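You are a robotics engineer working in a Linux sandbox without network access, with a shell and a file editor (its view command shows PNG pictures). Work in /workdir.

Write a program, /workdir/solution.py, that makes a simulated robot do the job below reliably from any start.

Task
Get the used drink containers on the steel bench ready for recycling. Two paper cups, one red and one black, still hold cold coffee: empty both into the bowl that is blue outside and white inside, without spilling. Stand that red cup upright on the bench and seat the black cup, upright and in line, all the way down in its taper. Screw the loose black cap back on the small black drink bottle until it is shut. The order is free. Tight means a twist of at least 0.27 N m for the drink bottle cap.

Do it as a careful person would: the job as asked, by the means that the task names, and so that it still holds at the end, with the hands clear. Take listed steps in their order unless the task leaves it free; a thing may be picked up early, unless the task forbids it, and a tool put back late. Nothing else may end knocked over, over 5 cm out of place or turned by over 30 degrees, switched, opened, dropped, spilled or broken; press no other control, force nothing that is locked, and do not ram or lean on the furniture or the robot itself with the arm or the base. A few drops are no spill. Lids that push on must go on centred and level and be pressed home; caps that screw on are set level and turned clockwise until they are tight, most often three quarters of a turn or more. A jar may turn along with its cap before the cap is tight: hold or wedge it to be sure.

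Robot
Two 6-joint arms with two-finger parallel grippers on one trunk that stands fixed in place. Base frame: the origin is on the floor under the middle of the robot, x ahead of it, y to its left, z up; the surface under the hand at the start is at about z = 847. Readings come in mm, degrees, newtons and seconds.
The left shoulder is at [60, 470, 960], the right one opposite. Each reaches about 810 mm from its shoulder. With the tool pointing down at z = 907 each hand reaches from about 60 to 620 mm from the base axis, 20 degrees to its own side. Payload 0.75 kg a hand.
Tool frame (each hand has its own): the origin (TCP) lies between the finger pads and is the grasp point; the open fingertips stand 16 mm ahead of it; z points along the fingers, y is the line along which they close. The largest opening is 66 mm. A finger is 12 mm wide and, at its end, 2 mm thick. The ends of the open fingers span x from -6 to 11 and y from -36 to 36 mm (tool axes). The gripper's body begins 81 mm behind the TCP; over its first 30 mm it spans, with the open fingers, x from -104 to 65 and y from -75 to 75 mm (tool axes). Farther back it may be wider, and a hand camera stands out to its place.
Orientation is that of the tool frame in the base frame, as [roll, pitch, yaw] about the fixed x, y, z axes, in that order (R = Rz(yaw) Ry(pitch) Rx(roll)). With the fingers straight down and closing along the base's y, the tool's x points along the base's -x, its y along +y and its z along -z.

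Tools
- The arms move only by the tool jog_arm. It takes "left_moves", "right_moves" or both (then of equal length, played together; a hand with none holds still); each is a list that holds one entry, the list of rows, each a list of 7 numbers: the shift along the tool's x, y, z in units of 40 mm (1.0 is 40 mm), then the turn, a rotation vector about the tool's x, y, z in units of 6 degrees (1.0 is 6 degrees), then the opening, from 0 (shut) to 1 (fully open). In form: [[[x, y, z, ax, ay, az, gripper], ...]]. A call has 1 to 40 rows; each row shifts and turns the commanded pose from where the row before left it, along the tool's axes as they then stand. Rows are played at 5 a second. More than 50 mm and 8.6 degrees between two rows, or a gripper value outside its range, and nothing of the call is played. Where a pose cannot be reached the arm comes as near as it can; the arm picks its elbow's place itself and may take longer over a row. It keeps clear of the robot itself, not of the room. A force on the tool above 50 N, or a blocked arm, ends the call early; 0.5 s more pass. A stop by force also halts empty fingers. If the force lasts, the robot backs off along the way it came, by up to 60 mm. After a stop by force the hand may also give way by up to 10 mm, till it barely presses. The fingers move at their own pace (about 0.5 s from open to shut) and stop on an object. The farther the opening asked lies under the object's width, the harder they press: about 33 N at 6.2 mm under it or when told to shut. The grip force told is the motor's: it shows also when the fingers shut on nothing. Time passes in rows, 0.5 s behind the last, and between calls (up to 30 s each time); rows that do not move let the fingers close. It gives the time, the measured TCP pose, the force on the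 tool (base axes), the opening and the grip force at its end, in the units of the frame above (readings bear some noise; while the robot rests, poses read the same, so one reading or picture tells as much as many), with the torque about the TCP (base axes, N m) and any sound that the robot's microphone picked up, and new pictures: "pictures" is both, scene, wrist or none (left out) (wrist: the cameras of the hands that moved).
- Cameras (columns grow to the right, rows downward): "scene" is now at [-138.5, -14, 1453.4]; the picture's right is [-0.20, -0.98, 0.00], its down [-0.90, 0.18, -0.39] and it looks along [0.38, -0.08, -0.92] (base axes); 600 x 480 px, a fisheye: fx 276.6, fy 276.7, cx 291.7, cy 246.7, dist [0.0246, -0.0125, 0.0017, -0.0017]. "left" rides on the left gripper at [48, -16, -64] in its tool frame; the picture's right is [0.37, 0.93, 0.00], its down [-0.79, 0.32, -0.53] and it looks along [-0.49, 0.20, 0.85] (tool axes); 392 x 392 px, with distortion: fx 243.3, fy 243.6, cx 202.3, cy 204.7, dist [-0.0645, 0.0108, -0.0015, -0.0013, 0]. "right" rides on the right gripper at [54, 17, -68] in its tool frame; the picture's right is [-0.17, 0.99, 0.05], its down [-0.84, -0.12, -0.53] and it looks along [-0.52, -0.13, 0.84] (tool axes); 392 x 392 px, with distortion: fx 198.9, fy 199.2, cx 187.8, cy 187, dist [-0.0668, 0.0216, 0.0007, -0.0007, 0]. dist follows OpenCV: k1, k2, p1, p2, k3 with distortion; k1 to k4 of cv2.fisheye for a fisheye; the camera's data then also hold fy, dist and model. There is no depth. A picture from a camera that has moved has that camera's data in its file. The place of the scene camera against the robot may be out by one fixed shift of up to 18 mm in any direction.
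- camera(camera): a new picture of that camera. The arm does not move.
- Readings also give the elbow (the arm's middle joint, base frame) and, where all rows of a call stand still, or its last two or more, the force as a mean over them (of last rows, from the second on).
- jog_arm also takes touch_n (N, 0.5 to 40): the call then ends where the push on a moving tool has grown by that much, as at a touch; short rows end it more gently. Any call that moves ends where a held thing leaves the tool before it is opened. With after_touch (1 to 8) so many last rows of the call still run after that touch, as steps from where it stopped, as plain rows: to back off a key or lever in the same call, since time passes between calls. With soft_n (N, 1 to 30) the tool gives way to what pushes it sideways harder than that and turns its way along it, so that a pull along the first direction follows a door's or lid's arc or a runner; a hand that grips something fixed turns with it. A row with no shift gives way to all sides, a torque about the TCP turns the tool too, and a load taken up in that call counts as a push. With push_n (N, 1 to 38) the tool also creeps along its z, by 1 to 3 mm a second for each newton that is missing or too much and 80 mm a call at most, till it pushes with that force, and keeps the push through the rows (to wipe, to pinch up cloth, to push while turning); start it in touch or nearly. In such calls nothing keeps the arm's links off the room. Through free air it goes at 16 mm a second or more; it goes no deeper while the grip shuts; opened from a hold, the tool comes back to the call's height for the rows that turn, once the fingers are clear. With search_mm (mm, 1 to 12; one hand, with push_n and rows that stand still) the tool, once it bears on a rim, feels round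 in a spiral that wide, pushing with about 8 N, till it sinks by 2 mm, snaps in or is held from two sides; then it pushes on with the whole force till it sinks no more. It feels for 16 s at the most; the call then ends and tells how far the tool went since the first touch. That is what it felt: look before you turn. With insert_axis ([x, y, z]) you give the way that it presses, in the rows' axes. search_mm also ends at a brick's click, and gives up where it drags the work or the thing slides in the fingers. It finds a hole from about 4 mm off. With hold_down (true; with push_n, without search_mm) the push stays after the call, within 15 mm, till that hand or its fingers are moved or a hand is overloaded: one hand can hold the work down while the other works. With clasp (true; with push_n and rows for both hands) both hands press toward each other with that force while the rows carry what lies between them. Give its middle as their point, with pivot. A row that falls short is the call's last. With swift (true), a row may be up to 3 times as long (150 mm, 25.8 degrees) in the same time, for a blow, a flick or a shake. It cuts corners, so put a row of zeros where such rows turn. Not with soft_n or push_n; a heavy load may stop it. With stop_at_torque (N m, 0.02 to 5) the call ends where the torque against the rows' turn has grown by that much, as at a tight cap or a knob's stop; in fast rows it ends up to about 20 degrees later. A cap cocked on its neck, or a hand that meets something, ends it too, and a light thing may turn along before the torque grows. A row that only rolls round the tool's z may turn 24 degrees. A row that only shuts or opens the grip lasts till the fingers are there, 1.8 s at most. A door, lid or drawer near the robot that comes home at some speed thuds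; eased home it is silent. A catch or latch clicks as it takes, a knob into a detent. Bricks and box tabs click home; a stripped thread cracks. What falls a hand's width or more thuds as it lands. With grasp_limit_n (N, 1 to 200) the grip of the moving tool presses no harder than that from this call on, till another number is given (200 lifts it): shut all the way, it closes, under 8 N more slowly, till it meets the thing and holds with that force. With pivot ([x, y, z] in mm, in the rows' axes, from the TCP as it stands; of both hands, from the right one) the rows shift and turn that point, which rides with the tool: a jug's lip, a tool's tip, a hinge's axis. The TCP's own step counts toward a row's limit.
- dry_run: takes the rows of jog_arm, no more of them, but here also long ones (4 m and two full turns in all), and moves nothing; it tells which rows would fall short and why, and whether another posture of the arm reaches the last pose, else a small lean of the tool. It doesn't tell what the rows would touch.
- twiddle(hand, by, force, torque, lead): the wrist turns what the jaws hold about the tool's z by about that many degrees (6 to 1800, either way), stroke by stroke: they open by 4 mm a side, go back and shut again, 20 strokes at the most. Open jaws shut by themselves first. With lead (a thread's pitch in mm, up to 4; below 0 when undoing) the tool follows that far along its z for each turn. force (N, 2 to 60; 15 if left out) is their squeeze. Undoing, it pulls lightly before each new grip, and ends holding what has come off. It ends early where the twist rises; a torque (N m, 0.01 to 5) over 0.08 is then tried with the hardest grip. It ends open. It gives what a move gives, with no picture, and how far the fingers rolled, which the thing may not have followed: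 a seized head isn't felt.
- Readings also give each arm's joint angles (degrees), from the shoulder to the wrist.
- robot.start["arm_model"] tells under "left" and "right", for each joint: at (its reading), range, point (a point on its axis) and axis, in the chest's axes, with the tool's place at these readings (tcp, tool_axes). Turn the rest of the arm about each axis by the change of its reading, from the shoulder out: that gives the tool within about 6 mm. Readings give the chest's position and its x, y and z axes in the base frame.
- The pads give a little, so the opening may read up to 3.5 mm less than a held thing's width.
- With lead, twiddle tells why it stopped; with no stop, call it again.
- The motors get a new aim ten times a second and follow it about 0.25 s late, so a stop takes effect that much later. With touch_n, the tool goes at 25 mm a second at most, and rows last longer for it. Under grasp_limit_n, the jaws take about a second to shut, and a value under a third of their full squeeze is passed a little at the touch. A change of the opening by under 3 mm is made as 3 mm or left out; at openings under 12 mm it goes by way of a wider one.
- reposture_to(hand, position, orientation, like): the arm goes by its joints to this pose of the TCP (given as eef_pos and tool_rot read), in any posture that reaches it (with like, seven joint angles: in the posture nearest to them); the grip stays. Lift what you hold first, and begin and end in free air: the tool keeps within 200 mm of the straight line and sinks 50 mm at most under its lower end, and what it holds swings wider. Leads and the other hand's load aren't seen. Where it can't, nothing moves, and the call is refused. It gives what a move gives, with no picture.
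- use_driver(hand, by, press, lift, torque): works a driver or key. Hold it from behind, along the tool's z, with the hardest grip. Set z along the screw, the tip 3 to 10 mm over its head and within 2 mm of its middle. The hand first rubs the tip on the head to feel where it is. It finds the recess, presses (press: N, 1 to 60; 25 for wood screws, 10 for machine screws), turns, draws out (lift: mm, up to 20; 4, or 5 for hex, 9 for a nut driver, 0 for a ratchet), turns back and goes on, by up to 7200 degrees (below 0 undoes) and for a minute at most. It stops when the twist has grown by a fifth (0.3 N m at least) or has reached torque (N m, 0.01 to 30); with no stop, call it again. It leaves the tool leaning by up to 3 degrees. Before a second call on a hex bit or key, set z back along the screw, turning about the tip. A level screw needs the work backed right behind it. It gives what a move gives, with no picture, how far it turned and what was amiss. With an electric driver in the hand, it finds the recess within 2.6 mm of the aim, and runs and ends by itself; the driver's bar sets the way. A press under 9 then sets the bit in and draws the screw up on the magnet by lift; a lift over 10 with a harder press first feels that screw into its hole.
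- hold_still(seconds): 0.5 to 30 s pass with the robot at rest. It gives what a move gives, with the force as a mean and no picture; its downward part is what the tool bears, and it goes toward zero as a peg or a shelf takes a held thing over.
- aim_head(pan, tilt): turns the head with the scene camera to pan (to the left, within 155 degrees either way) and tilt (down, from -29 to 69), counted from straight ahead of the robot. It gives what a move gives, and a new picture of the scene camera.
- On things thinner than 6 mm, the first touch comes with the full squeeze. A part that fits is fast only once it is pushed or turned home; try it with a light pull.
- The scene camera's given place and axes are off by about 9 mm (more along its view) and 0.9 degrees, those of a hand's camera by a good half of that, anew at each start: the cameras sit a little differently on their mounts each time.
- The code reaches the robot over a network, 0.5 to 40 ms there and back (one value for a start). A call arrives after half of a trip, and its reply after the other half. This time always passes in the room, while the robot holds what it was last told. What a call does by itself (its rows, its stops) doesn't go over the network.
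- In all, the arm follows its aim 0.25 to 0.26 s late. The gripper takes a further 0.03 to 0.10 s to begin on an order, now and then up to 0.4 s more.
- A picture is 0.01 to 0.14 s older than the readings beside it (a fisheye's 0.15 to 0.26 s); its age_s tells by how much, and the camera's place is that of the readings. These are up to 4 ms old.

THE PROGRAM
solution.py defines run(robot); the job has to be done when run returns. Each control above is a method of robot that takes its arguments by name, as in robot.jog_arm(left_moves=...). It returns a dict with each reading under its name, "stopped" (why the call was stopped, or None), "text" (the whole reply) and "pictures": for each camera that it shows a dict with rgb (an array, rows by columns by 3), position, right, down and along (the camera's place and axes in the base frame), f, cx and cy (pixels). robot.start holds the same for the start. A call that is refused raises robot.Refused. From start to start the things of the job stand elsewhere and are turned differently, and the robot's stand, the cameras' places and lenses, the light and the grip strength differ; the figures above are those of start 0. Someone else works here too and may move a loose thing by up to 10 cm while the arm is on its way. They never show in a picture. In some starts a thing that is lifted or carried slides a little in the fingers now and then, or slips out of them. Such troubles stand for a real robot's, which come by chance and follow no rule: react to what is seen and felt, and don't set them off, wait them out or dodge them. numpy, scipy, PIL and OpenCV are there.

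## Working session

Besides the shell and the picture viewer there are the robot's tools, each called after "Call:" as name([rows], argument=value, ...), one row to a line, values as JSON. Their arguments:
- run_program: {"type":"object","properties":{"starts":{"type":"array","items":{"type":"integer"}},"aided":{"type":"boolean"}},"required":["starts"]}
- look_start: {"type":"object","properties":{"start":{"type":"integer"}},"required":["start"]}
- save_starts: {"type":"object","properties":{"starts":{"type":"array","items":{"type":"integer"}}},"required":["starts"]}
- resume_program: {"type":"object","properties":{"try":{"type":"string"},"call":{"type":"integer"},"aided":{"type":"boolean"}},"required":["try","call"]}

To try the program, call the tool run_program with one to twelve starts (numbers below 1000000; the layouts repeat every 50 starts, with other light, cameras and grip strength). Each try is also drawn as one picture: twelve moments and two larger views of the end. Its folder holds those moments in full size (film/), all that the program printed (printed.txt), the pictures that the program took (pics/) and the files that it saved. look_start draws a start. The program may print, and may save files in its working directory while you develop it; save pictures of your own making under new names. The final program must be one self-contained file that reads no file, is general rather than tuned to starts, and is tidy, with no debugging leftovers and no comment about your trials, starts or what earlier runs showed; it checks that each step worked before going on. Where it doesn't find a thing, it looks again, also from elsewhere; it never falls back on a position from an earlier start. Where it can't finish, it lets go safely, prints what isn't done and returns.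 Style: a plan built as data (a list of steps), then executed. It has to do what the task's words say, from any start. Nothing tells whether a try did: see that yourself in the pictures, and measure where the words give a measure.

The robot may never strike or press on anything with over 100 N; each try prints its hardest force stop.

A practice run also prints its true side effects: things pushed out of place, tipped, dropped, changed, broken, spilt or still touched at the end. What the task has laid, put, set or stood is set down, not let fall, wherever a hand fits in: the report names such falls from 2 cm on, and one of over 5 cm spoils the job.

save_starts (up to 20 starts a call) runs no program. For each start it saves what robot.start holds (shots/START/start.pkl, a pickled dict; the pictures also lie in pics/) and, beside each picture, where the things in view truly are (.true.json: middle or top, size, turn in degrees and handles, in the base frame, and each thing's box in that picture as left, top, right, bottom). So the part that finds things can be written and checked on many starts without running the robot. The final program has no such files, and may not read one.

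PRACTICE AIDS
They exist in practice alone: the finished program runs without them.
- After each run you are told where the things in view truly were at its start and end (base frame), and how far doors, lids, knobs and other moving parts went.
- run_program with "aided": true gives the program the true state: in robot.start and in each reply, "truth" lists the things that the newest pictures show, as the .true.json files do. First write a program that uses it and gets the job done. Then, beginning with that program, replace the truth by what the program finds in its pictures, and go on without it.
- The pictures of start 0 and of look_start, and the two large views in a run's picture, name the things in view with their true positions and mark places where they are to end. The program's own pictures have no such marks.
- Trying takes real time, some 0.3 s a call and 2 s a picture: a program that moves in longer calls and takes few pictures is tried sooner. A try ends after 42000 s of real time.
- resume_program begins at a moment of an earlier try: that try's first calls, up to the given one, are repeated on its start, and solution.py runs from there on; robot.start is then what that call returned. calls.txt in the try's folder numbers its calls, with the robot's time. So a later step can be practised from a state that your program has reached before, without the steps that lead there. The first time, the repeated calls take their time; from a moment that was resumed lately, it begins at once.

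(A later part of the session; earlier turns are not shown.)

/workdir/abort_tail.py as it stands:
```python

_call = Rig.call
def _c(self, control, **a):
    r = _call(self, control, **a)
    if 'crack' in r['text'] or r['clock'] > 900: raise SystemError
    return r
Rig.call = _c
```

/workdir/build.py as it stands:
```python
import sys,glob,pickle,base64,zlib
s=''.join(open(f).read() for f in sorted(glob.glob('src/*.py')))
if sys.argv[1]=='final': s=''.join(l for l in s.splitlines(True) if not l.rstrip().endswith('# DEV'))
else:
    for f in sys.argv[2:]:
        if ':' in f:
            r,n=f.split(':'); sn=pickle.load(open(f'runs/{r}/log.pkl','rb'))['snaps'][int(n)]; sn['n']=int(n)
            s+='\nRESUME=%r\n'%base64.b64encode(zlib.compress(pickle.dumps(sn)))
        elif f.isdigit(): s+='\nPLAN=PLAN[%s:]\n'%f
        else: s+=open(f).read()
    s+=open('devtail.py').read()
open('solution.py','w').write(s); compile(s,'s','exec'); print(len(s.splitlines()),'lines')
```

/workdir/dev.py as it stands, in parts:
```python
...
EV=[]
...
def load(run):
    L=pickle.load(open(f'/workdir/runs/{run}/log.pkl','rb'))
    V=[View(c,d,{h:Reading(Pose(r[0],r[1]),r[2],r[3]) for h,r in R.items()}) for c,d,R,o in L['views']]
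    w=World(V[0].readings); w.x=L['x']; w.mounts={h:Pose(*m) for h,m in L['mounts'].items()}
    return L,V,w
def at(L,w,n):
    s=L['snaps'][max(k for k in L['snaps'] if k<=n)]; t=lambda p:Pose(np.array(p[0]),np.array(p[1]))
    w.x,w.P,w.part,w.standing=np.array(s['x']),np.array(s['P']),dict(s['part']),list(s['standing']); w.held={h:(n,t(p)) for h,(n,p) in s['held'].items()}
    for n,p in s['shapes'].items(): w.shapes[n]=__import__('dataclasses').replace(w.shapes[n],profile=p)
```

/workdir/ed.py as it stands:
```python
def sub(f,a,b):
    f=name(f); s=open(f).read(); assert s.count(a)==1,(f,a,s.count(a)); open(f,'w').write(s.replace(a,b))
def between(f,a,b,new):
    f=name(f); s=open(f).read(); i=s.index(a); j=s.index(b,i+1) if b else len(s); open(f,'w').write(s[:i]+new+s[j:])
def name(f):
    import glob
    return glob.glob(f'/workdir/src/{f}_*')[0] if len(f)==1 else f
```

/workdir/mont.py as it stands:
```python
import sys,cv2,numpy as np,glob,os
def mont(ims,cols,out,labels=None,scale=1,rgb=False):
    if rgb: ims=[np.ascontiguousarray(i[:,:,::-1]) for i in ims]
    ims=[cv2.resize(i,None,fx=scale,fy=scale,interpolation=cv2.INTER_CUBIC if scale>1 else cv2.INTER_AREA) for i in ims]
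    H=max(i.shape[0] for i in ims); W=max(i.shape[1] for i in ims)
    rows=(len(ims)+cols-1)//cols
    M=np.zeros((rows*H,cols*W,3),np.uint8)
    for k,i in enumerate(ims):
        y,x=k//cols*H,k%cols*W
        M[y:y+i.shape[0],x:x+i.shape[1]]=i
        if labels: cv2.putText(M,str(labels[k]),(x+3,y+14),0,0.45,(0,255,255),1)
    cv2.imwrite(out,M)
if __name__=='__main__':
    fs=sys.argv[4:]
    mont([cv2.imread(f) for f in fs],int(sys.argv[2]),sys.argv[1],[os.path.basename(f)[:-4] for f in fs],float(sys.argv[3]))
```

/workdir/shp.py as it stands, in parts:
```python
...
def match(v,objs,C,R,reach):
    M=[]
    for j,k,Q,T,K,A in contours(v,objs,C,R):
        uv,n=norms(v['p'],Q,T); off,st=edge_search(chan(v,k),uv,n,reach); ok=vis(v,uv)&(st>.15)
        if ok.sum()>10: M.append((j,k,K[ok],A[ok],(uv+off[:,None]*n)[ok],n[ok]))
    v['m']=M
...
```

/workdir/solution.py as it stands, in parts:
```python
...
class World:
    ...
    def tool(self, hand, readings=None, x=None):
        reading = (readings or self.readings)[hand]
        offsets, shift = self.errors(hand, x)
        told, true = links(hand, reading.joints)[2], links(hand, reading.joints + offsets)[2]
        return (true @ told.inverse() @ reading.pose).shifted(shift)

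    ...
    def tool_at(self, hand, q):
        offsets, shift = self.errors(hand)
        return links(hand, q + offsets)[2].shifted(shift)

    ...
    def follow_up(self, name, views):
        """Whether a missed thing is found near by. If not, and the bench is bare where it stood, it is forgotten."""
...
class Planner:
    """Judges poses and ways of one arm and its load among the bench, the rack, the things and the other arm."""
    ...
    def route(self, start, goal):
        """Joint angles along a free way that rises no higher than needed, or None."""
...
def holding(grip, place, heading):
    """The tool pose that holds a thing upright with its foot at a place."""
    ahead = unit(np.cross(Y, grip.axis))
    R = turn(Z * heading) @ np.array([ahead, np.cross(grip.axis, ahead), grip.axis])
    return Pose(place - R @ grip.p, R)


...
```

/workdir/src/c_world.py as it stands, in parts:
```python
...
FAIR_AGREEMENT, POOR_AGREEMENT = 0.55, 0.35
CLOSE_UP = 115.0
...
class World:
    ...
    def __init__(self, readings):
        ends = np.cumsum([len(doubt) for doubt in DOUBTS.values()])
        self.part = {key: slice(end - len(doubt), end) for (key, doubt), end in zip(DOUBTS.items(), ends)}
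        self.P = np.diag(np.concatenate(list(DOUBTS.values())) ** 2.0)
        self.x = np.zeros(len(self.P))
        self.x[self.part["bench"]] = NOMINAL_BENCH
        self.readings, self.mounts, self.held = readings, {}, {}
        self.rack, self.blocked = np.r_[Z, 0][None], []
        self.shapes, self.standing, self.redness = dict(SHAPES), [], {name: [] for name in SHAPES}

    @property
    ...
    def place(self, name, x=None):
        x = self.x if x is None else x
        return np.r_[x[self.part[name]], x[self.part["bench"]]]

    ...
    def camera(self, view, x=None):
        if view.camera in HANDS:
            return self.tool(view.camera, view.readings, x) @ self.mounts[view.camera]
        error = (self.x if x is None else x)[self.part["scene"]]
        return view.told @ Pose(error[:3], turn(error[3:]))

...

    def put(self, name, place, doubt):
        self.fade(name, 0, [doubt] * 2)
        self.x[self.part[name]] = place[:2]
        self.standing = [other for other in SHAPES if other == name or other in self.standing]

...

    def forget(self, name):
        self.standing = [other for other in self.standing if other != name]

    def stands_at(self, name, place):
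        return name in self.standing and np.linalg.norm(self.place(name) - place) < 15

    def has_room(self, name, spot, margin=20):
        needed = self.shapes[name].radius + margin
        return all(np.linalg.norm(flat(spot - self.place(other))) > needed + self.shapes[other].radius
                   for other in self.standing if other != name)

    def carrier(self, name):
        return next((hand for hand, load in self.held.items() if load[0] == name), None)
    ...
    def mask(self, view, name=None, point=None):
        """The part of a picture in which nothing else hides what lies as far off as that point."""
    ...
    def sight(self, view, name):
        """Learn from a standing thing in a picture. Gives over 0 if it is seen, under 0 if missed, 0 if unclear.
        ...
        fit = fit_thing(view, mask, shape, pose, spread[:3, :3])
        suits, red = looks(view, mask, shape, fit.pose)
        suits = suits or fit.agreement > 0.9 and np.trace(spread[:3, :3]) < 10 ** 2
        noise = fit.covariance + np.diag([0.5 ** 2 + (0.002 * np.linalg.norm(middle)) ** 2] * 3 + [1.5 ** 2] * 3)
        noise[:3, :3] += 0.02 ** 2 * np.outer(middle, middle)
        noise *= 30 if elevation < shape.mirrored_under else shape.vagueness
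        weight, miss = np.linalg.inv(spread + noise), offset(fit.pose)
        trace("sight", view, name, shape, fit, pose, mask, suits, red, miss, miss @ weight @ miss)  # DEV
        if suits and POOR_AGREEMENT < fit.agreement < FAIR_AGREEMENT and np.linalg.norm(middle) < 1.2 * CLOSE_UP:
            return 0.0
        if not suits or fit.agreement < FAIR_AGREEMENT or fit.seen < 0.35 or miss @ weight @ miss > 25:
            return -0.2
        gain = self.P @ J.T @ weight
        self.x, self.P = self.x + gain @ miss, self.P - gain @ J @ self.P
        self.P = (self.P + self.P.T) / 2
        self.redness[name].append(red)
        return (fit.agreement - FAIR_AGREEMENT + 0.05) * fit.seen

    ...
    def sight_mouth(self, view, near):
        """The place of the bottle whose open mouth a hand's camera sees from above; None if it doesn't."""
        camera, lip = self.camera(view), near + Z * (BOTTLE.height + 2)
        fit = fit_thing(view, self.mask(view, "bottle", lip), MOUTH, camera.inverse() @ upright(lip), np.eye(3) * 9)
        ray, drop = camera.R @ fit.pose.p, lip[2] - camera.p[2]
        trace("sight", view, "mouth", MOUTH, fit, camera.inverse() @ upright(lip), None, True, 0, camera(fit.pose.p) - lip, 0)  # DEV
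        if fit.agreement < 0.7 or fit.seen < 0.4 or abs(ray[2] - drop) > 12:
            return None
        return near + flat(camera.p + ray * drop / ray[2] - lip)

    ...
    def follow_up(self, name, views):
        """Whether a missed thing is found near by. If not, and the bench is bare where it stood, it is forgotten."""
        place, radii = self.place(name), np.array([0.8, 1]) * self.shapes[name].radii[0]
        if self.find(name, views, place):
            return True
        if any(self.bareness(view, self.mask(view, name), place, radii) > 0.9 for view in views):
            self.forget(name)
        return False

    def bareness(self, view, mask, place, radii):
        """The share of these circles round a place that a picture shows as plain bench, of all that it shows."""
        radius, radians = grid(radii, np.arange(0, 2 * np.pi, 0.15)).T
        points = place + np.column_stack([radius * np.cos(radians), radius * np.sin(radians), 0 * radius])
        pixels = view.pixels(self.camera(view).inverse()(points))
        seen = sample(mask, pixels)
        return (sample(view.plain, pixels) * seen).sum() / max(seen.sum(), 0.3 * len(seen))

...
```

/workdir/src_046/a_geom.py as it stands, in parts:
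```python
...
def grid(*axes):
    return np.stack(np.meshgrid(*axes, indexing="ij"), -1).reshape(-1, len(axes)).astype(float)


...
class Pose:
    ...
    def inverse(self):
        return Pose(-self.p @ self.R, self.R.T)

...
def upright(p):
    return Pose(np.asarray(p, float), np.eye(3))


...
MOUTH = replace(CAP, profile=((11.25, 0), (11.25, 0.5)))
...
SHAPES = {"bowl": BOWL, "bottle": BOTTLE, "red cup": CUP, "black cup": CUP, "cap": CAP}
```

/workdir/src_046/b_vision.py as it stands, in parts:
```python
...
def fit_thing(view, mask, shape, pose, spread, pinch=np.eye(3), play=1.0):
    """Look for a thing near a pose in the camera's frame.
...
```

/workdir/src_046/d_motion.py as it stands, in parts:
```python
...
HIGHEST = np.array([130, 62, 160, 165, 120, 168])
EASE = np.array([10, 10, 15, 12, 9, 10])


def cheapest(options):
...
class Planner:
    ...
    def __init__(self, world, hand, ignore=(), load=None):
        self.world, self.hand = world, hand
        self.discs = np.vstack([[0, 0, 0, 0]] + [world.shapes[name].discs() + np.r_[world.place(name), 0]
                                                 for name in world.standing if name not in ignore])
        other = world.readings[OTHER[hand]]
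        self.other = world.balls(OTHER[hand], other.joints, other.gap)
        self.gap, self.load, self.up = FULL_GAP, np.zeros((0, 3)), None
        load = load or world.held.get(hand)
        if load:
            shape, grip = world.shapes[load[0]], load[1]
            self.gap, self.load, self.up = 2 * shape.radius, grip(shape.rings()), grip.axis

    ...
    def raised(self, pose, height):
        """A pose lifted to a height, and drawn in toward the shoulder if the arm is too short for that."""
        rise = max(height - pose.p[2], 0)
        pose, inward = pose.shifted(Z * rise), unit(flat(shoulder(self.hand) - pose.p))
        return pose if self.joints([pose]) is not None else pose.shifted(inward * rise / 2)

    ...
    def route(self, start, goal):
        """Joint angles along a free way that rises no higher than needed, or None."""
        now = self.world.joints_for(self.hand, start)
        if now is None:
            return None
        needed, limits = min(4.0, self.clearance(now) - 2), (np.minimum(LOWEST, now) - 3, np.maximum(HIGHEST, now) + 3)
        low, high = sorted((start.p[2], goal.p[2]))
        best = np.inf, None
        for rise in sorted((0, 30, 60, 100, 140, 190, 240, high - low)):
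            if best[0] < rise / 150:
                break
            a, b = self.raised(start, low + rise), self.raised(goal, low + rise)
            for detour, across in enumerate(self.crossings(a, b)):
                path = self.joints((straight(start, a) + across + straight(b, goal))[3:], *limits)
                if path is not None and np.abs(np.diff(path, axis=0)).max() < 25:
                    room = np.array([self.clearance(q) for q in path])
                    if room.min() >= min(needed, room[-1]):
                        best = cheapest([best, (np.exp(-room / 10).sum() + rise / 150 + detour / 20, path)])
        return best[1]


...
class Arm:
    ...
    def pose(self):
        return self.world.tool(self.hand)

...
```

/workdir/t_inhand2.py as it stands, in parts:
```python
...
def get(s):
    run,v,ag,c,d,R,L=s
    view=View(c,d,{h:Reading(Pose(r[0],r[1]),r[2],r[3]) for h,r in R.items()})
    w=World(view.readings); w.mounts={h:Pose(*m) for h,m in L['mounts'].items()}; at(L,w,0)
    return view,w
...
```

View /workdir/tmp/a.png

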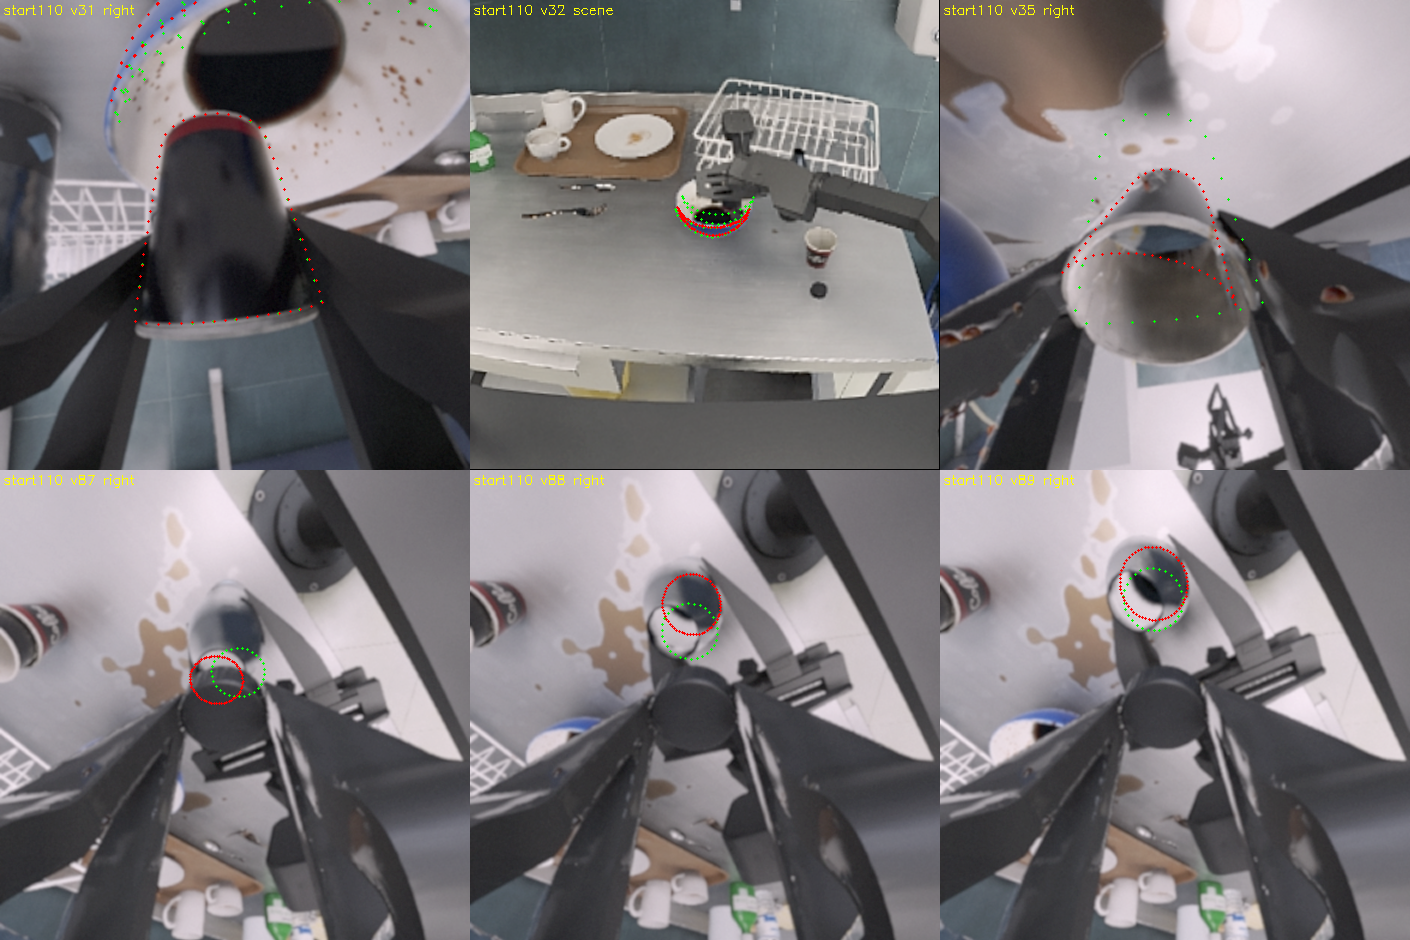

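```bash
cd /workdir && cat > t_mouth_all.py <<'EOF'
from dev import *
S=[]
for r in sorted(glob.glob('runs/03[0134]_*')+glob.glob('runs/04[134568]_*')):
    run=r[5:]; C=[]
    for l in open(f'{r}/out.txt'):
        m=re.match(r'\s+c(\d+) picture v(\d+) (\w+)',l)
        if m: n=int(m[1])
        m=re.search(r'sight v(\d+) (\w+) mouth ag ([\d.]+)',l)
        if m: C.append((n,int(m[1]),float(m[3])))
    if not C: continue
    L,V,w=load(run)
    for n,v,ag in C:
        S.append((run,v,ag,V[v].camera,V[v].data,{h:(x.pose.p,x.pose.R,x.joints,x.gap) for h,x in V[v].readings.items()},dict(mounts=L['mounts'],x=L['x'],snaps={0:L['snaps'][max(k for k in L['snaps'] if k<=n)]})))
pickle.dump(S,open('tmp/mouths.pkl','wb')); print(len(S),sum(s[2]<.7 for s in S))
EOF
python3 t_mouth_all.py
cat > t_mouth_all2.py <<'EOF'
from t_inhand2 import *
from multiprocessing import Pool
S=pickle.load(open('tmp/mouths.pkl','rb'))
def one(s):
    view,w=get(s); EV.clear()
    p=w.sight_mouth(view,w.place('bottle')); e=EV[-1]
    return p is not None, e[9], e[4].agreement, e[4].seen
with Pool(4) as p: R=p.map(one,S)
pickle.dump(R,open(f'tmp/mouth_{sys.argv[1]}.pkl','wb'))
O=pickle.load(open('tmp/mouth_old.pkl','rb'))
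print('seen',sum(o[0] for o in O),sum(o[0] for o in R),len(R))
for s,o,r in zip(S,O,R):
    if o[0]!=r[0] or r[0] and np.abs(o[1]-r[1])[:2].max()>2: print(s[0],s[1],*[f'| {int(x[0])} {x[1]} {x[2]:.2f} {x[3]:.2f}' for x in (o,r)])
EOF
python3 t_mouth_all2.py old
cat > /tmp/e.py <<'EOF'
import sys; sys.path.insert(0,'/workdir')
from ed import *
sub('c','''        fit = fit_thing(view, self.mask(view, "bottle", lip), MOUTH, camera.inverse() @ upright(lip), np.eye(3) * 9)
''','''        mask = self.mask(view, "bottle", lip)
        fits = [fit_thing(view, mask, MOUTH, camera.inverse() @ upright(lip + aside), np.eye(3) * 0.3)
                for aside in grid((-7, 0, 7), (-7, 0, 7), [0])]
        fit = max(fits, key=lambda fit: fit.agreement * min(fit.seen, 0.6))
''')
EOF
python3 /tmp/e.py; python3 t_mouth_all2.py new
```

```text
249 13
seen 236 236 249
seen 236 241 249
048_start110 88 | 0 [-7.6 -6.5 -1.7] 0.60 0.71 | 1 [ 5.6 -4.4 -0.7] 0.74 0.62
048_start110 89 | 0 [-5.3 -3.8  8.9] 0.57 0.70 | 1 [ 5.9 -4.7  0.0] 0.87 0.78
048_start110 90 | 0 [-8.0 -7.0 -4.4] 0.60 0.72 | 1 [ 5.4 -4.8 -1.2] 0.74 0.59
048_start110 92 | 0 [ 4.8 -5.2 -3.8] 0.57 0.57 | 1 [-9.7 -8.6 -2.4] 0.74 0.71
048_start110 110 | 0 [-8.0 -3.8 -4.2] 0.54 0.79 | 1 [ 6.4 -1.8  0.1] 0.72 0.59
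```

```bash
cd /workdir && cat > /tmp/e.py <<'EOF'
import sys; sys.path.insert(0,'/workdir')
from ed import *
sub('c','''        self.shapes, self.standing, self.redness = dict(SHAPES), [], {name: [] for name in SHAPES}
''','''        self.standing, self.missing = [], []
        self.shapes, self.redness = dict(SHAPES), {name: [] for name in SHAPES}
''')
sub('c','''    def put(self, name, place, doubt):
''','''    def put(self, name, place, doubt):
        self.forget(name)
''')
sub('c','''    def forget(self, name):
        self.standing = [other for other in self.standing if other != name]
''','''    def forget(self, name):
        self.standing = [other for other in self.standing if other != name]
        self.missing = [other for other in self.missing if other != name]

    @property
    def obstacles(self):
        """The things to keep clear of: a missing one may still be where it was last seen."""
        return self.standing + self.missing
''')
sub('c','''                   for other in self.standing if other != name)

    def carrier''','''                   for other in self.obstacles if other != name)

    def carrier''')
sub('c','''        if suits and POOR_AGREEMENT < fit.agreement < FAIR_AGREEMENT and np.linalg.norm(middle) < 1.2 * CLOSE_UP:
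            return 0.0
        if not suits or fit.agreement < FAIR_AGREEMENT or fit.seen < 0.35 or miss @ weight @ miss > 25:
''','''        blurred = suits and POOR_AGREEMENT < fit.agreement < FAIR_AGREEMENT and np.linalg.norm(middle) < 1.2 * CLOSE_UP
        if blurred or fit.seen < 0.35:
            return 0.0
        if not suits or fit.agreement < FAIR_AGREEMENT or miss @ weight @ miss > 25:
''')
sub('c','''If not, and the bench is bare where it stood, it is forgotten."""''','''If not, and the bench is bare where it stood, it is missing."""''')
sub('c','''        if any(self.bareness(view, self.mask(view, name), place, radii) > 0.9 for view in views):
            self.forget(name)
''','''        bare = any(self.bareness(view, self.mask(view, name), place, radii) > 0.9 for view in views)
        if bare and all(copy.deepcopy(self).sight(view, name) <= 0 for view in views):
            self.forget(name)
            self.missing.append(name)
''')
sub('d','for name in world.standing if name not in ignore]','for name in world.obstacles if name not in ignore]')
sub('d','''        """Joint angles along a free way that rises no higher than needed, or None."""
''','''        """Joint angles along a free way, or None. It rises no higher than needed, unless a thing is missing."""
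''')
sub('d','''            a, b = self.raised(start, low + rise), self.raised(goal, low + rise)
''','''            a, b = self.raised(start, low + rise), self.raised(goal, low + rise)
            extra = rise / 150 + 2 * (bool(self.world.missing) and low + rise < self.world.bench + ABOVE_THINGS)
''')
sub('d','np.exp(-room / 10).sum() + rise / 150 + detour / 20','np.exp(-room / 10).sum() + extra + detour / 20')
sub('d','''EASE = np.array([10, 10, 15, 12, 9, 10])
''','''EASE = np.array([10, 10, 15, 12, 9, 10])
ABOVE_THINGS = 130.0
''')
EOF
python3 /tmp/e.py
grep -h -E "MISS" runs/04[3568]_*/out.txt | awk '{for(i=1;i<=NF;i++) if($i=="seen" && $(i+1)<0.35) n++} END{print n, NR}'; cat exp_moves.py; timeout 300 python3 t_dry.py 10 | tail -3
```

```text
77 6129

# emulate "someone moves a thing" (belief shifted after locate) and slips (fingers opened after the lift)
_locate = Rig.locate; _take = take; EXP = dict(done=set())
def _loc(self, *names):
    v = _locate(self, *names); w = self.world
    G = EXP.setdefault('G', np.random.default_rng(int(self.robot.start['pictures']['scene']['rgb'].sum())))
    victims = EXP.setdefault('v', list(G.permutation(list(SHAPES))[:2]))
    for n in names:
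        if n in victims and n not in EXP['done']:
            EXP['done'].add(n)
            for _ in range(200):
                p = w.place(n) + turn(Z * G.uniform(0, 360)) @ X * G.uniform(40, 100)
                if w.has_room(n, p) and w.from_rack(p + Z) > SHAPES[n].radius + 15 and min(np.linalg.norm(p - s) for s in self.bare_spots) < 40:
                    say('EXP moved', n, w.place(n) - p); w.put(n, p, 1.5); break
            break
    return v
Rig.locate = _loc
def take(rig, hand, name, grip, onward=None):
    g = _take(rig, hand, name, grip, onward); a = rig.arms[hand]
    if name == 'cap' and 'slip' not in EXP['done'] and EXP['G'].random() < 0.4:
        EXP['done'].add('slip'); say('EXP slip', name)
        a.slide(a.pose.shifted(Z * 6))
        rig.call('jog_arm', **{hand + '_moves': [[[0] * 6 + [0.6]] * 2]}); a.set_gap(0)
    return gmultiprocessing.pool.RemoteTraceback: 
"""
Traceback (most recent call last):
  File "/workdir/t_dry.py", line 28, in job
    EV.clear(); t=time.time(); F=Fake(st); out=[]; r,d,R,snap,rack=D[key]
                                                                   ~^^^^^
KeyError: '10'
"""

The above exception was the direct cause of the following exception:

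Traceback (most recent call last):
  File "/workdir/t_dry.py", line 50, in <module>
    for o in Pool(2).imap(job,sys.argv[1:] or list(D)): print(o,flush=True)
             ~~~~~~~~~~~~^^^^^^^^^^^^^^^^^^^^^^^^^^^^^
KeyError: '10'
```

```bash
cd /workdir && cat > /tmp/t.py <<'EOF'
import sys; sys.path.insert(0,'/workdir')
from dev import *
L,V,w=load('048_start110'); at(L,w,90); w.readings=V[31].readings
print(w.sight(V[31],'bowl'), [w.bareness(v,w.mask(v,'bowl'),w.place('bowl'),np.array([.8,1])*29) for v in (V[32],V[31])])
print(w.follow_up('bowl',[V[32],V[31]]), w.standing, w.missing)
w.forget('bowl'); w.missing.append('bowl')
g=w.held['right'][1]; P=Planner(w,'right')
path=P.route(w.tool('right'),holding(g,np.array([425,-50,858.]),50)); print(np.array([w.tool_at('right',q).p for q in path])[::4])
EOF
python3 /tmp/t.py; timeout 400 python3 t_dry.py 7 9 | tail -3; python3 build.py final; awk 'length>120' solution.py; python3 build.py dev exp_moves.py abort_tail.py
```

```text
0.0 [np.float32(0.2430519), np.float32(0.927551)]
True ['bowl', 'bottle', 'red cup', 'cap'] []
7 40s 1272r pour l2.7/43 put0.4 pour l2.6/43 bot>r(350,-75) 4.4 bot>r(575,-150) 2.0 
9 34s 1375r pour l2.2/43 put0.4 bot>r(400,175) 6.9 cap>r(425,75) 2.8 bot>r(675,-175) 3.0 
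1944 lines
2064 linesTraceback (most recent call last):
  File "/tmp/t.py", line 8, in <module>
    path=P.route(w.tool('right'),holding(g,np.array([425,-50,858.]),50)); print(np.array([w.tool_at('right',q).p for q in path])[::4])
                                                                                                                          ^^^^
TypeError: 'NoneType' object is not iterable
```

```bash
cd /workdir && sed -i 's/^path=P.route.*$/c,h=cheapest(ways_to(P,g,np.array([400,-80,840.]))); print(c,h); path=P.route(w.tool("right"),holding(g,np.array([400,-80,858.]),h)); print(np.array([w.tool_at("right",q).p for q in path])[::4])/' /tmp/t.py && python3 /tmp/t.py
```

```text
0.0 [np.float32(0.2430519), np.float32(0.927551)]
True ['bowl', 'bottle', 'red cup', 'cap'] []
0.13118083954442822 -1.0817511359326275
[[550.4 -61.5 999.7]
 [509.7 -66.7 999.7]
 [455.4 -73.5 999.7]
 [401.1 -80.4 999.7]
 [401.1 -80.4 956.8]
 [401.1 -80.4 899.7]]
```

Call:
run_program(starts=[110,160,161,163,133,135,151,152,168,172,177,188], aided=true)

```text
start 110: the simulator could not run this start; take another

start 160: the simulator could not run this start; take another

start 161: the simulator could not run this start; take another

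start 163: the simulator could not run this start; take another

start 133: the simulator could not run this start; take another

start 135: the simulator could not run this start; take another

start 151: the simulator could not run this start; take another

start 152: the simulator could not run this start; take another

start 168: the simulator could not run this start; take another

start 172: the simulator could not run this start; take another

start 177: the simulator could not run this start; take another

start 188: the simulator could not run this start; take another
```

```bash
cd /workdir; df -h /workdir /tmp | cat; du -sh runs tmp shots 2>/dev/null; ls -d runs/049* 2>/dev/null | head -3; ls -la runs/049_start110 2>/dev/null; free -g | head -2; python3 -c "
import importlib.util as u; s=u.spec_from_file_location('s','/workdir/solution.py'); import os,sys; os.chdir('/tmp'); m=u.module_from_spec(s); sys.modules['s']=m; s.loader.exec_module(m); print('imports', m.run)"
```

```text
Filesystem      Size  Used Avail Use% Mounted on
/dev/vda        252G   16G   67G  19% /
/dev/vda        252G   16G   67G  19% /
13G	runs
1.3G	tmp
102M	shots
               total        used        free      shared  buff/cache   available
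Mem:               3           0           2           0           1           3
imports <function run at 0x7fc949033740>
```

Call:
run_program(starts=[210,211,213,183,185,201,202,218,222,227,238,110], aided=true)

```text
start 210: the program ran to its end; ended at 502 s after 337 calls; force stops 0; side effects: none; picture: runs/050_start210/film.png
truly, at the start (base frame, mm): used paper cup middle [308.0, -139.0, 872.0], turned -11.0 degrees; used bowl middle [556.0, -20.0, 876.0], turned -110.0 degrees; steel bench top top [658.0, 370.0, 842.0], turned -94.0 degrees; used paper cup middle [415.0, -19.0, 872.0], turned -2.0 degrees; empty drink bottle middle [588.0, -178.0, 923.0], turned -98.0 degrees; drink bottle cap middle [383.0, -207.0, 848.0], turned -60.0 degrees
truly, at the end (base frame, mm): used paper cup middle [405.0, -144.0, 872.0], turned -140.0 degrees; used bowl middle [556.0, -20.0, 876.0], turned -110.0 degrees; steel bench top top [658.0, 370.0, 842.0], turned -94.0 degrees; used paper cup middle [405.0, -144.0, 899.0], turned -42.0 degrees; empty drink bottle middle [589.0, -174.0, 923.0], turned -155.0 degrees; drink bottle cap middle [589.0, -174.0, 1002.0], turned -173.0 degrees
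truly, parts that move: steel bench drawer slides from 0 (shut) to 605 (open) mm: 0 at the start, 0 to 0 on the way, 0 at the end
Trying to set the cap on the bottle: the cap slipped out of the right hand
All steps are done.

start 211: the program ran to its end; ended at 500 s after 328 calls; force stops 0; side effects: none; picture: runs/050_start211/film.png
truly, at the start (base frame, mm): used paper cup middle [515.0, 90.0, 882.0], turned 68.0 degrees; used bowl middle [535.0, 267.0, 887.0], turned 169.0 degrees; steel bench top top [617.0, 669.0, 853.0], turned -85.0 degrees; used paper cup middle [369.0, 197.0, 882.0], turned 166.0 degrees; empty drink bottle middle [542.0, -8.0, 934.0], turned 54.0 degrees; drink bottle cap middle [434.0, 49.0, 859.0], turned -137.0 degrees; used fork middle [523.0, 469.0, 864.0], turned -83.0 degrees
truly, at the end (base frame, mm): used paper cup middle [516.0, 89.0, 882.0], turned 66.0 degrees; used bowl middle [535.0, 267.0, 887.0], turned 169.0 degrees; steel bench top top [617.0, 669.0, 853.0], turned -85.0 degrees; used paper cup middle [516.0, 89.0, 910.0], turned 146.0 degrees; empty drink bottle middle [549.0, -8.0, 934.0], turned 50.0 degrees; used fork middle [523.0, 469.0, 864.0], turned -83.0 degrees; used teaspoon middle [615.0, 498.0, 860.0], turned -80.0 degrees
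truly, parts that move: steel bench drawer slides from 0 (shut) to 605 (open) mm: 0 at the start, 0 to 0 on the way, 0 at the end
Trying to set the cap on the bottle: the cap slipped out of the right hand
All steps are done.

start 213: the program ran to its end; ended at 538 s after 347 calls; force stops 0; side effects: none; picture: runs/050_start213/film.png
truly, at the start (base frame, mm): used paper cup middle [312.0, -62.0, 887.0], turned 83.0 degrees; used bowl middle [531.0, -49.0, 892.0], turned 83.0 degrees; steel bench top top [618.0, 431.0, 858.0], turned -88.0 degrees; used paper cup middle [334.0, 62.0, 887.0], turned 81.0 degrees; empty drink bottle middle [619.0, -241.0, 939.0], turned 1.0 degrees; drink bottle cap middle [390.0, -169.0, 864.0], turned -74.0 degrees; used fork middle [495.0, 287.0, 869.0], turned -72.0 degrees
truly, at the end (base frame, mm): used paper cup middle [454.0, -212.0, 887.0], turned 59.0 degrees; used bowl middle [531.0, -49.0, 892.0], turned 83.0 degrees; steel bench top top [618.0, 431.0, 858.0], turned -88.0 degrees; used paper cup middle [454.0, -212.0, 915.0], turned 62.0 degrees; empty drink bottle middle [610.0, -242.0, 939.0], turned -148.0 degrees; used fork middle [495.0, 287.0, 869.0], turned -72.0 degrees; drink bottle cap middle [610.0, -242.0, 1017.0], turned -93.0 degrees
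truly, parts that move: steel bench drawer slides from 0 (shut) to 605 (open) mm: 0 at the start, 0 to 0 on the way, 0 at the end; dryer start button slides from 0 (shut) to 4 (open) mm: -0 at the start, -0 to -0 on the way, -0 at the end
Trying to set the cap on the bottle: the cap slipped out of the right hand
All steps are done.

start 183: the program ran to its end; ended at 595 s after 379 calls; force stops 0; side effects: none; picture: runs/050_start183/film.png
truly, at the start (base frame, mm): used paper cup middle [365.0, -13.0, 886.0], turned -137.0 degrees; used bowl middle [547.0, 105.0, 891.0], turned 64.0 degrees; steel bench top top [625.0, 435.0, 857.0], turned -86.0 degrees; used paper cup middle [339.0, 213.0, 886.0], turned 137.0 degrees; empty drink bottle middle [510.0, -189.0, 938.0], turned 79.0 degrees; drink bottle cap middle [410.0, -173.0, 863.0], turned -50.0 degrees
truly, at the end (base frame, mm): used paper cup middle [341.0, -1.0, 886.0], turned -144.0 degrees; used bowl middle [547.0, 105.0, 891.0], turned 64.0 degrees; steel bench top top [625.0, 435.0, 857.0], turned -86.0 degrees; used paper cup middle [341.0, 0.0, 913.0], turned -1.0 degrees; empty drink bottle middle [524.0, -176.0, 938.0], turned -62.0 degrees; drink bottle cap middle [524.0, -176.0, 1016.0], turned -90.0 degrees; used fork middle [534.0, 362.0, 867.0], turned -70.0 degrees
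truly, parts that move: steel bench drawer slides from 0 (shut) to 605 (open) mm: 0 at the start, 0 to 0 on the way, 0 at the end
Trying to put the black cup in the red one: the black cup didn't go into the red one
Trying to set the cap on the bottle: the cap slipped out of the right hand
All steps are done.

start 185: the program ran to its end; ended at 517 s after 337 calls; force stops 0; side effects: none; picture: runs/050_start185/film.png
truly, at the start (base frame, mm): used paper cup middle [284.0, 48.0, 877.0], turned -81.0 degrees; used bowl middle [442.0, -62.0, 882.0], turned -67.0 degrees; steel bench top top [620.0, 395.0, 848.0], turned -92.0 degrees; used paper cup middle [376.0, 280.0, 877.0], turned 179.0 degrees; empty drink bottle middle [568.0, -153.0, 929.0], turned -87.0 degrees; drink bottle cap middle [356.0, -178.0, 854.0], turned -127.0 degrees; used fork middle [520.0, 327.0, 859.0], turned -115.0 degrees
truly, at the end (base frame, mm): used paper cup middle [283.0, 50.0, 877.0], turned -89.0 degrees; used bowl middle [442.0, -62.0, 882.0], turned -67.0 degrees; steel bench top top [620.0, 395.0, 848.0], turned -92.0 degrees; used paper cup middle [283.0, 50.0, 905.0], turned 21.0 degrees; empty drink bottle middle [554.0, -150.0, 929.0], turned 138.0 degrees; used fork middle [520.0, 327.0, 859.0], turned -115.0 degrees; drink bottle cap middle [554.0, -150.0, 1007.0], turned -146.0 degrees
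truly, parts that move: steel bench drawer slides from 0 (shut) to 605 (open) mm: 0 at the start, 0 to 0 on the way, 0 at the end; dryer start button slides from 0 (shut) to 4 (open) mm: -0 at the start, -0 to -0 on the way, -0 at the end
All steps are done.

start 201: the program ran to its end; ended at 548 s after 369 calls; force stops 0; side effects: none; picture: runs/050_start201/film.png
truly, at the start (base frame, mm): used paper cup middle [411.0, -175.0, 876.0], turned -163.0 degrees; used bowl middle [578.0, -50.0, 881.0], turned -165.0 degrees; steel bench top top [612.0, 367.0, 847.0], turned -84.0 degrees; used paper cup middle [319.0, 200.0, 876.0], turned 97.0 degrees; empty drink bottle middle [544.0, -228.0, 928.0], turned -96.0 degrees; drink bottle cap middle [422.0, -254.0, 853.0], turned -54.0 degrees; pump bottle of dish soap pump middle [671.0, 601.0, 1006.0], slid to -0.0 (shut 0.0, open 13.0); used fork middle [490.0, 278.0, 858.0], turned -53.0 degrees; lid middle [668.0, 695.0, 1057.0], turned -84.0 degrees
truly, at the end (base frame, mm): used paper cup middle [411.0, -174.0, 876.0], turned -162.0 degrees; used bowl middle [578.0, -50.0, 881.0], turned -165.0 degrees; steel bench top top [612.0, 367.0, 847.0], turned -84.0 degrees; used paper cup middle [411.0, -174.0, 904.0], turned 11.0 degrees; empty drink bottle middle [559.0, -224.0, 928.0], turned -145.0 degrees; drink bottle cap middle [559.0, -224.0, 1006.0], turned -21.0 degrees; pump bottle of dish soap pump middle [671.0, 601.0, 1006.0], slid to -0.0 (shut 0.0, open 13.0); used fork middle [490.0, 278.0, 858.0], turned -53.0 degrees; lid middle [668.0, 695.0, 1057.0], turned -84.0 degrees
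truly, parts that move: pump bottle of dish soap pump slides from 0 (shut) to 13 (open) mm: -0 at the start, -0 to -0 on the way, -0 at the end; steel bench drawer slides from 0 (shut) to 605 (open) mm: 0 at the start, 0 to 0 on the way, 0 at the end
Trying to set the cap on the bottle: the right hand doesn't see the bottle where it should be
Trying to set the cap on the bottle: the cap slipped out of the right hand
All steps are done.

start 202: the program ran to its end; ended at 411 s after 268 calls; force stops 0; side effects: none; picture: runs/050_start202/film.png
truly, at the start (base frame, mm): used paper cup middle [480.0, 131.0, 888.0], turned -131.0 degrees; used bowl middle [546.0, 9.0, 893.0], turned 122.0 degrees; steel bench top top [1023.0, 182.0, 859.0], turned -135.0 degrees; used paper cup middle [605.0, 222.0, 888.0], turned 5.0 degrees; empty drink bottle middle [455.0, -240.0, 940.0], turned -141.0 degrees; drink bottle cap middle [447.0, -66.0, 865.0], turned 169.0 degrees
truly, at the end (base frame, mm): used paper cup middle [412.0, 25.0, 888.0], turned -44.0 degrees; used bowl middle [546.0, 9.0, 893.0], turned 122.0 degrees; steel bench top top [1023.0, 182.0, 859.0], turned -135.0 degrees; used paper cup middle [412.0, 25.0, 916.0], turned 60.0 degrees; empty drink bottle middle [389.0, -176.0, 940.0], turned -154.0 degrees; dryer start button middle [548.0, -601.0, 1199.0], slid to -0.0 (shut 0.0, open 4.0); drink bottle cap middle [389.0, -176.0, 1018.0], turned 114.0 degrees
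truly, parts that move: dryer start button slides from 0 (shut) to 4 (open) mm: -0 at the start, -0 to -0 on the way, -0 at the end; steel bench drawer slides from 0 (shut) to 605 (open) mm: 0 at the start, 0 to 0 on the way, 0 at the end
Trying to set the cap on the bottle: the cap slipped out of the right hand
All steps are done.

start 218: the program ran to its end; ended at 509 s after 321 calls; force stops 0; side effects: none; picture: runs/050_start218/film.png
truly, at the start (base frame, mm): used paper cup middle [327.0, 75.0, 877.0], turned -76.0 degrees; used bowl middle [560.0, 55.0, 882.0], turned -176.0 degrees; steel bench top top [642.0, 428.0, 848.0], turned -88.0 degrees; used paper cup middle [323.0, 185.0, 877.0], turned 168.0 degrees; empty drink bottle middle [479.0, -195.0, 929.0], turned 18.0 degrees; drink bottle cap middle [415.0, -181.0, 854.0], turned -64.0 degrees; used fork middle [538.0, 332.0, 859.0], turned -82.0 degrees
truly, at the end (base frame, mm): used paper cup middle [328.0, 73.0, 877.0], turned -72.0 degrees; used bowl middle [560.0, 55.0, 882.0], turned -176.0 degrees; steel bench top top [642.0, 428.0, 848.0], turned -88.0 degrees; used paper cup middle [328.0, 73.0, 904.0], turned 151.0 degrees; empty drink bottle middle [482.0, -203.0, 929.0], turned 175.0 degrees; drink bottle cap middle [482.0, -203.0, 1007.0], turned -143.0 degrees; used fork middle [538.0, 332.0, 859.0], turned -82.0 degrees
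truly, parts that move: steel bench drawer slides from 0 (shut) to 605 (open) mm: 0 at the start, 0 to 0 on the way, 0 at the end
Trying to set the cap on the bottle: the cap slipped out of the right hand
All steps are done.

start 222: the program ran to its end; ended at 537 s after 340 calls; force stops 0; side effects: none; picture: runs/050_start222/film.png
truly, at the start (base frame, mm): used paper cup middle [288.0, -96.0, 886.0], turned 161.0 degrees; used bowl middle [511.0, 65.0, 891.0], turned -97.0 degrees; steel bench top top [647.0, 446.0, 857.0], turned -94.0 degrees; used paper cup middle [326.0, 157.0, 886.0], turned 4.0 degrees; empty drink bottle middle [558.0, -215.0, 938.0], turned 24.0 degrees; drink bottle cap middle [358.0, -117.0, 863.0], turned -123.0 degrees; used fork middle [521.0, 271.0, 868.0], turned -87.0 degrees
truly, at the end (base frame, mm): used paper cup middle [309.0, 2.0, 886.0], turned 176.0 degrees; used bowl middle [511.0, 65.0, 891.0], turned -97.0 degrees; steel bench top top [647.0, 446.0, 857.0], turned -94.0 degrees; used paper cup middle [309.0, 2.0, 914.0], turned 3.0 degrees; empty drink bottle middle [565.0, -231.0, 938.0], turned -12.0 degrees; drink bottle cap middle [565.0, -231.0, 1016.0], turned 123.0 degrees; used fork middle [521.0, 271.0, 868.0], turned -87.0 degrees
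truly, parts that move: steel bench drawer slides from 0 (shut) to 605 (open) mm: 0 at the start, 0 to 0 on the way, 0 at the end; dryer start button slides from 0 (shut) to 4 (open) mm: -0 at the start, -0 to -0 on the way, -0 at the end
Trying to set the cap on the bottle: the cap slipped out of the right hand
All steps are done.

start 227: the program ran to its end; ended at 468 s after 317 calls; force stops 0; side effects: none; picture: runs/050_start227/film.png
truly, at the start (base frame, mm): used paper cup middle [321.0, 31.0, 875.0], turned -158.0 degrees; used bowl middle [476.0, 28.0, 880.0], turned -7.0 degrees; steel bench top top [635.0, 426.0, 846.0], turned -90.0 degrees; used paper cup middle [340.0, 132.0, 875.0], turned -178.0 degrees; empty drink bottle middle [452.0, -119.0, 927.0], turned 166.0 degrees; drink bottle cap middle [385.0, -168.0, 852.0], turned -129.0 degrees; used fork middle [461.0, 322.0, 857.0], turned -123.0 degrees; used teaspoon middle [548.0, 274.0, 853.0], turned -111.0 degrees
truly, at the end (base frame, mm): used paper cup middle [379.0, -74.0, 875.0], turned -166.0 degrees; used bowl middle [476.0, 28.0, 880.0], turned -7.0 degrees; steel bench top top [635.0, 426.0, 846.0], turned -90.0 degrees; used paper cup middle [379.0, -74.0, 903.0], turned 152.0 degrees; empty drink bottle middle [315.0, -72.0, 927.0], turned -33.0 degrees; used fork middle [461.0, 322.0, 857.0], turned -123.0 degrees; drink bottle cap middle [315.0, -72.0, 1005.0], turned 137.0 degrees
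truly, parts that move: steel bench drawer slides from 0 (shut) to 605 (open) mm: 0 at the start, 0 to 0 on the way, 0 at the end
All steps are done.

start 238: the program ran to its end; ended at 554 s after 356 calls; force stops 0; side effects: none; picture: runs/050_start238/film.png
truly, at the start (base frame, mm): used paper cup middle [396.0, -16.0, 878.0], turned -38.0 degrees; used bowl middle [620.0, 43.0, 883.0], turned 30.0 degrees; steel bench top top [641.0, 467.0, 849.0], turned -85.0 degrees; used paper cup middle [328.0, 120.0, 878.0], turned -98.0 degrees; empty drink bottle middle [700.0, -211.0, 930.0], turned 102.0 degrees; drink bottle cap middle [456.0, -151.0, 855.0], turned -76.0 degrees
truly, at the end (base frame, mm): used paper cup middle [456.0, 83.0, 878.0], turned -126.0 degrees; used bowl middle [620.0, 43.0, 883.0], turned 30.0 degrees; steel bench top top [641.0, 467.0, 849.0], turned -85.0 degrees; used paper cup middle [456.0, 83.0, 906.0], turned -98.0 degrees; empty drink bottle middle [689.0, -222.0, 930.0], turned -96.0 degrees; used fork middle [584.0, 354.0, 860.0], turned -102.0 degrees
truly, parts that move: steel bench drawer slides from 0 (shut) to 605 (open) mm: 0 at the start, 0 to 0 on the way, 0 at the end; dryer start button slides from 0 (shut) to 4 (open) mm: -0 at the start, -0 to -0 on the way, -0 at the end
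All steps are done.

start 110: the program ran to its end; ended at 330 s after 219 calls; force stops 0; side effects: litter bottle broken; litter bottle is still touched; litter bottle/cap is still touched; picture: runs/050_start110/film.png
truly, at the start (base frame, mm): used paper cup middle [308.0, -139.0, 872.0], turned -11.0 degrees; used bowl middle [556.0, -20.0, 876.0], turned -110.0 degrees; steel bench top top [658.0, 370.0, 842.0], turned -94.0 degrees; used paper cup middle [415.0, -19.0, 872.0], turned -2.0 degrees; empty drink bottle middle [588.0, -178.0, 923.0], turned -98.0 degrees; drink bottle cap middle [383.0, -207.0, 848.0], turned -60.0 degrees
truly, at the end (base frame, mm): used paper cup middle [411.0, -139.0, 872.0], turned -20.0 degrees; used bowl middle [556.0, -20.0, 876.0], turned -110.0 degrees; steel bench top top [658.0, 370.0, 842.0], turned -94.0 degrees; used paper cup middle [411.0, -139.0, 899.0], turned 93.0 degrees; empty drink bottle middle [312.0, -117.0, 924.0], turned -91.0 degrees; drink bottle cap middle [312.0, -118.0, 1032.0], turned -46.0 degrees
truly, parts that move: steel bench drawer slides from 0 (shut) to 605 (open) mm: 0 at the start, 0 to 0 on the way, 0 at the end
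* 2, **options)
    ~~~~~~~~~^^^^^^^^^^^^^^^^^^^^^^^^^^^^^^^^^^^^^^^^^^^^^
  File "solution.py", line 988, in play
    reply = self.rig.call("jog_arm", **{f"{self.hand}_moves": [rows[begin:begin + 40]]}, **options)
  File "solution.py", line 2000, in _c
    if 'crack' in r['text'] or r['clock'] > 900: raise SystemError
                                                 ^^^^^^^^^^^^^^^^^
SystemError
```

```bash
cd /workdir && cp -r src src_050; grep -v -E "settle|^  File|^    [a-z~^]+[ .(~^]+[^v]" runs/050_start110/out.txt | grep -B24 -m1 crack | sed 's/  */ /g' | cut -c1-170; cat bgrips.py
```

```text
 c203 picture v65 scene
 sight v65 scene red cup ag 0.60 seen 0.56 chi 0 [ 3.9 -0.9 -0.2 2.6 0.4 -0.4] 
 sight v64 left red cup ag 0.79 seen 1.00 chi 2 [-0.4 3.5 -3.0 2.3 0.7 -0.3] 
 sight v64 left red cup ag 0.72 seen 0.49 chi 127 [ 1.0 -17.7 -18.0 0.6 -0.5 1.2] MISS
 sight v65 scene red cup ag 0.61 seen 0.51 chi 5 [32.1 2.2 -7.5 -5.5 0.7 -0.7] 
 sight v64 left red cup ag 0.71 seen 0.88 chi 110 [ 7.0 -22.4 -8.3 0.9 -0.5 1.3] MISS
 c204 t316 w1829/35 l 10r z925.7 F [-8.2 14.1 5.4] gap 66.00 0.10 
 c205 t317 w1830/35 l 1r z926.2 F [ 2.6 -0.6 -8.2] gap 66.00 0.00 
 c206 t318 w1832/35 l 1r z927.2 F [ 1.2 -1.4 -8.1] gap 66.00 0.10 
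 c207 t318 w1833/35 l 1r z930.0 F [-1.8 2.1 -6.5] gap 66.00 0.00 
 c208 t319 w1834/35 l 1r z930.4 F [ 10.3 -14.6 -7.8] gap 66.00 0.10 
 c209 t320 w1835/35 l 1r z929.3 F [ 9.5 -13.6 -9.7] gap 66.00 0.10 
 c210 t320 w1837/35 l 1r z930.0 F [-0.7 1.7 -8.3] gap 66.00 0.10 
 c211 t321 w1838/35 l 1r z931.8 F [-5.1 8.3 4.4] gap 66.00 0.10 
 c212 t322 w1839/35 l 1r z929.4 F [-9.5 12.0 4.4] gap 66.00 0.00 
 c213 picture v66 left
 sight v66 left bottle ag 0.73 seen 0.74 chi 3 [ 1.4 -4.7 -4.5 0.4 -0.2 0.6] 
 sight v66 left red cup ag 0.79 seen 0.66 chi 15 [-4.8 8.9 0.7 -1.1 -0.2 -0.2] 
 c214 t324 w1844/35 l 10r z925.9 F [-9.7 16.4 3.7] gap 66.00 0.20 
 c215 t325 w1846/35 l 1r z924.2 F [-9.0 15.8 3.7] gap 66.00 0.00 
 c216 picture v67 left
 sight v67 left bottle ag 0.71 seen 0.64 chi 7 [-1.0 5.9 -2.4 0.9 0.1 0.2] 
 c217 t326 w1848/35 l 2r z924.3 F [ 10.1 -17.4 -8.2] gap 66.00 0.10 
 c218 t327 w1849/35 l 1r z926.2 F [ 11.2 -17.1 -8.2] gap 66.00 0.00 
 c219 t330 w1855/35 l 2r {'grasp_limit_n': 7} z926.3 F [ 0.8 -1.8 -0.2] gap 41.80 0.70 stopped in row 2 (left hand): the held thing left the tool; the commanded pose is n
import pickle, glob, sys, numpy as np
for d in sorted(sum((glob.glob(f'runs/{r}_start*') for r in sys.argv[1:]), [])):
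    try: L = pickle.load(open(d + '/log.pkl', 'rb'))
    except Exception: continue
    C = [c for c in L['calls'] if 'clock' in c[2]]
    out = []; size = None
    for i, (c, a, r) in enumerate(C):
        for t in r.get('truth', []):
            if 'bottle' in t['name'] and 'cap' not in t['name']: size = t.get('size')
        h = 'left' if 'left_moves' in a else 'right'
        if a.get('grasp_limit_n') in (7, 16) or 'crack' in r['text']:
            p = C[i - 1][2]
            out.append(f"{h[0]}{a.get('grasp_limit_n')}:" + (f"({p[h+'_finger_gap']},{p[h+'_finger_force']})" if a.get('grasp_limit_n') != 7 else '') + f"{r[h+'_finger_gap']}/{r[h+'_finger_force']}" + ('CRACK' if 'crack' in r['text'] else ''))
    print(d[5:], size, ' '.join(out))
```

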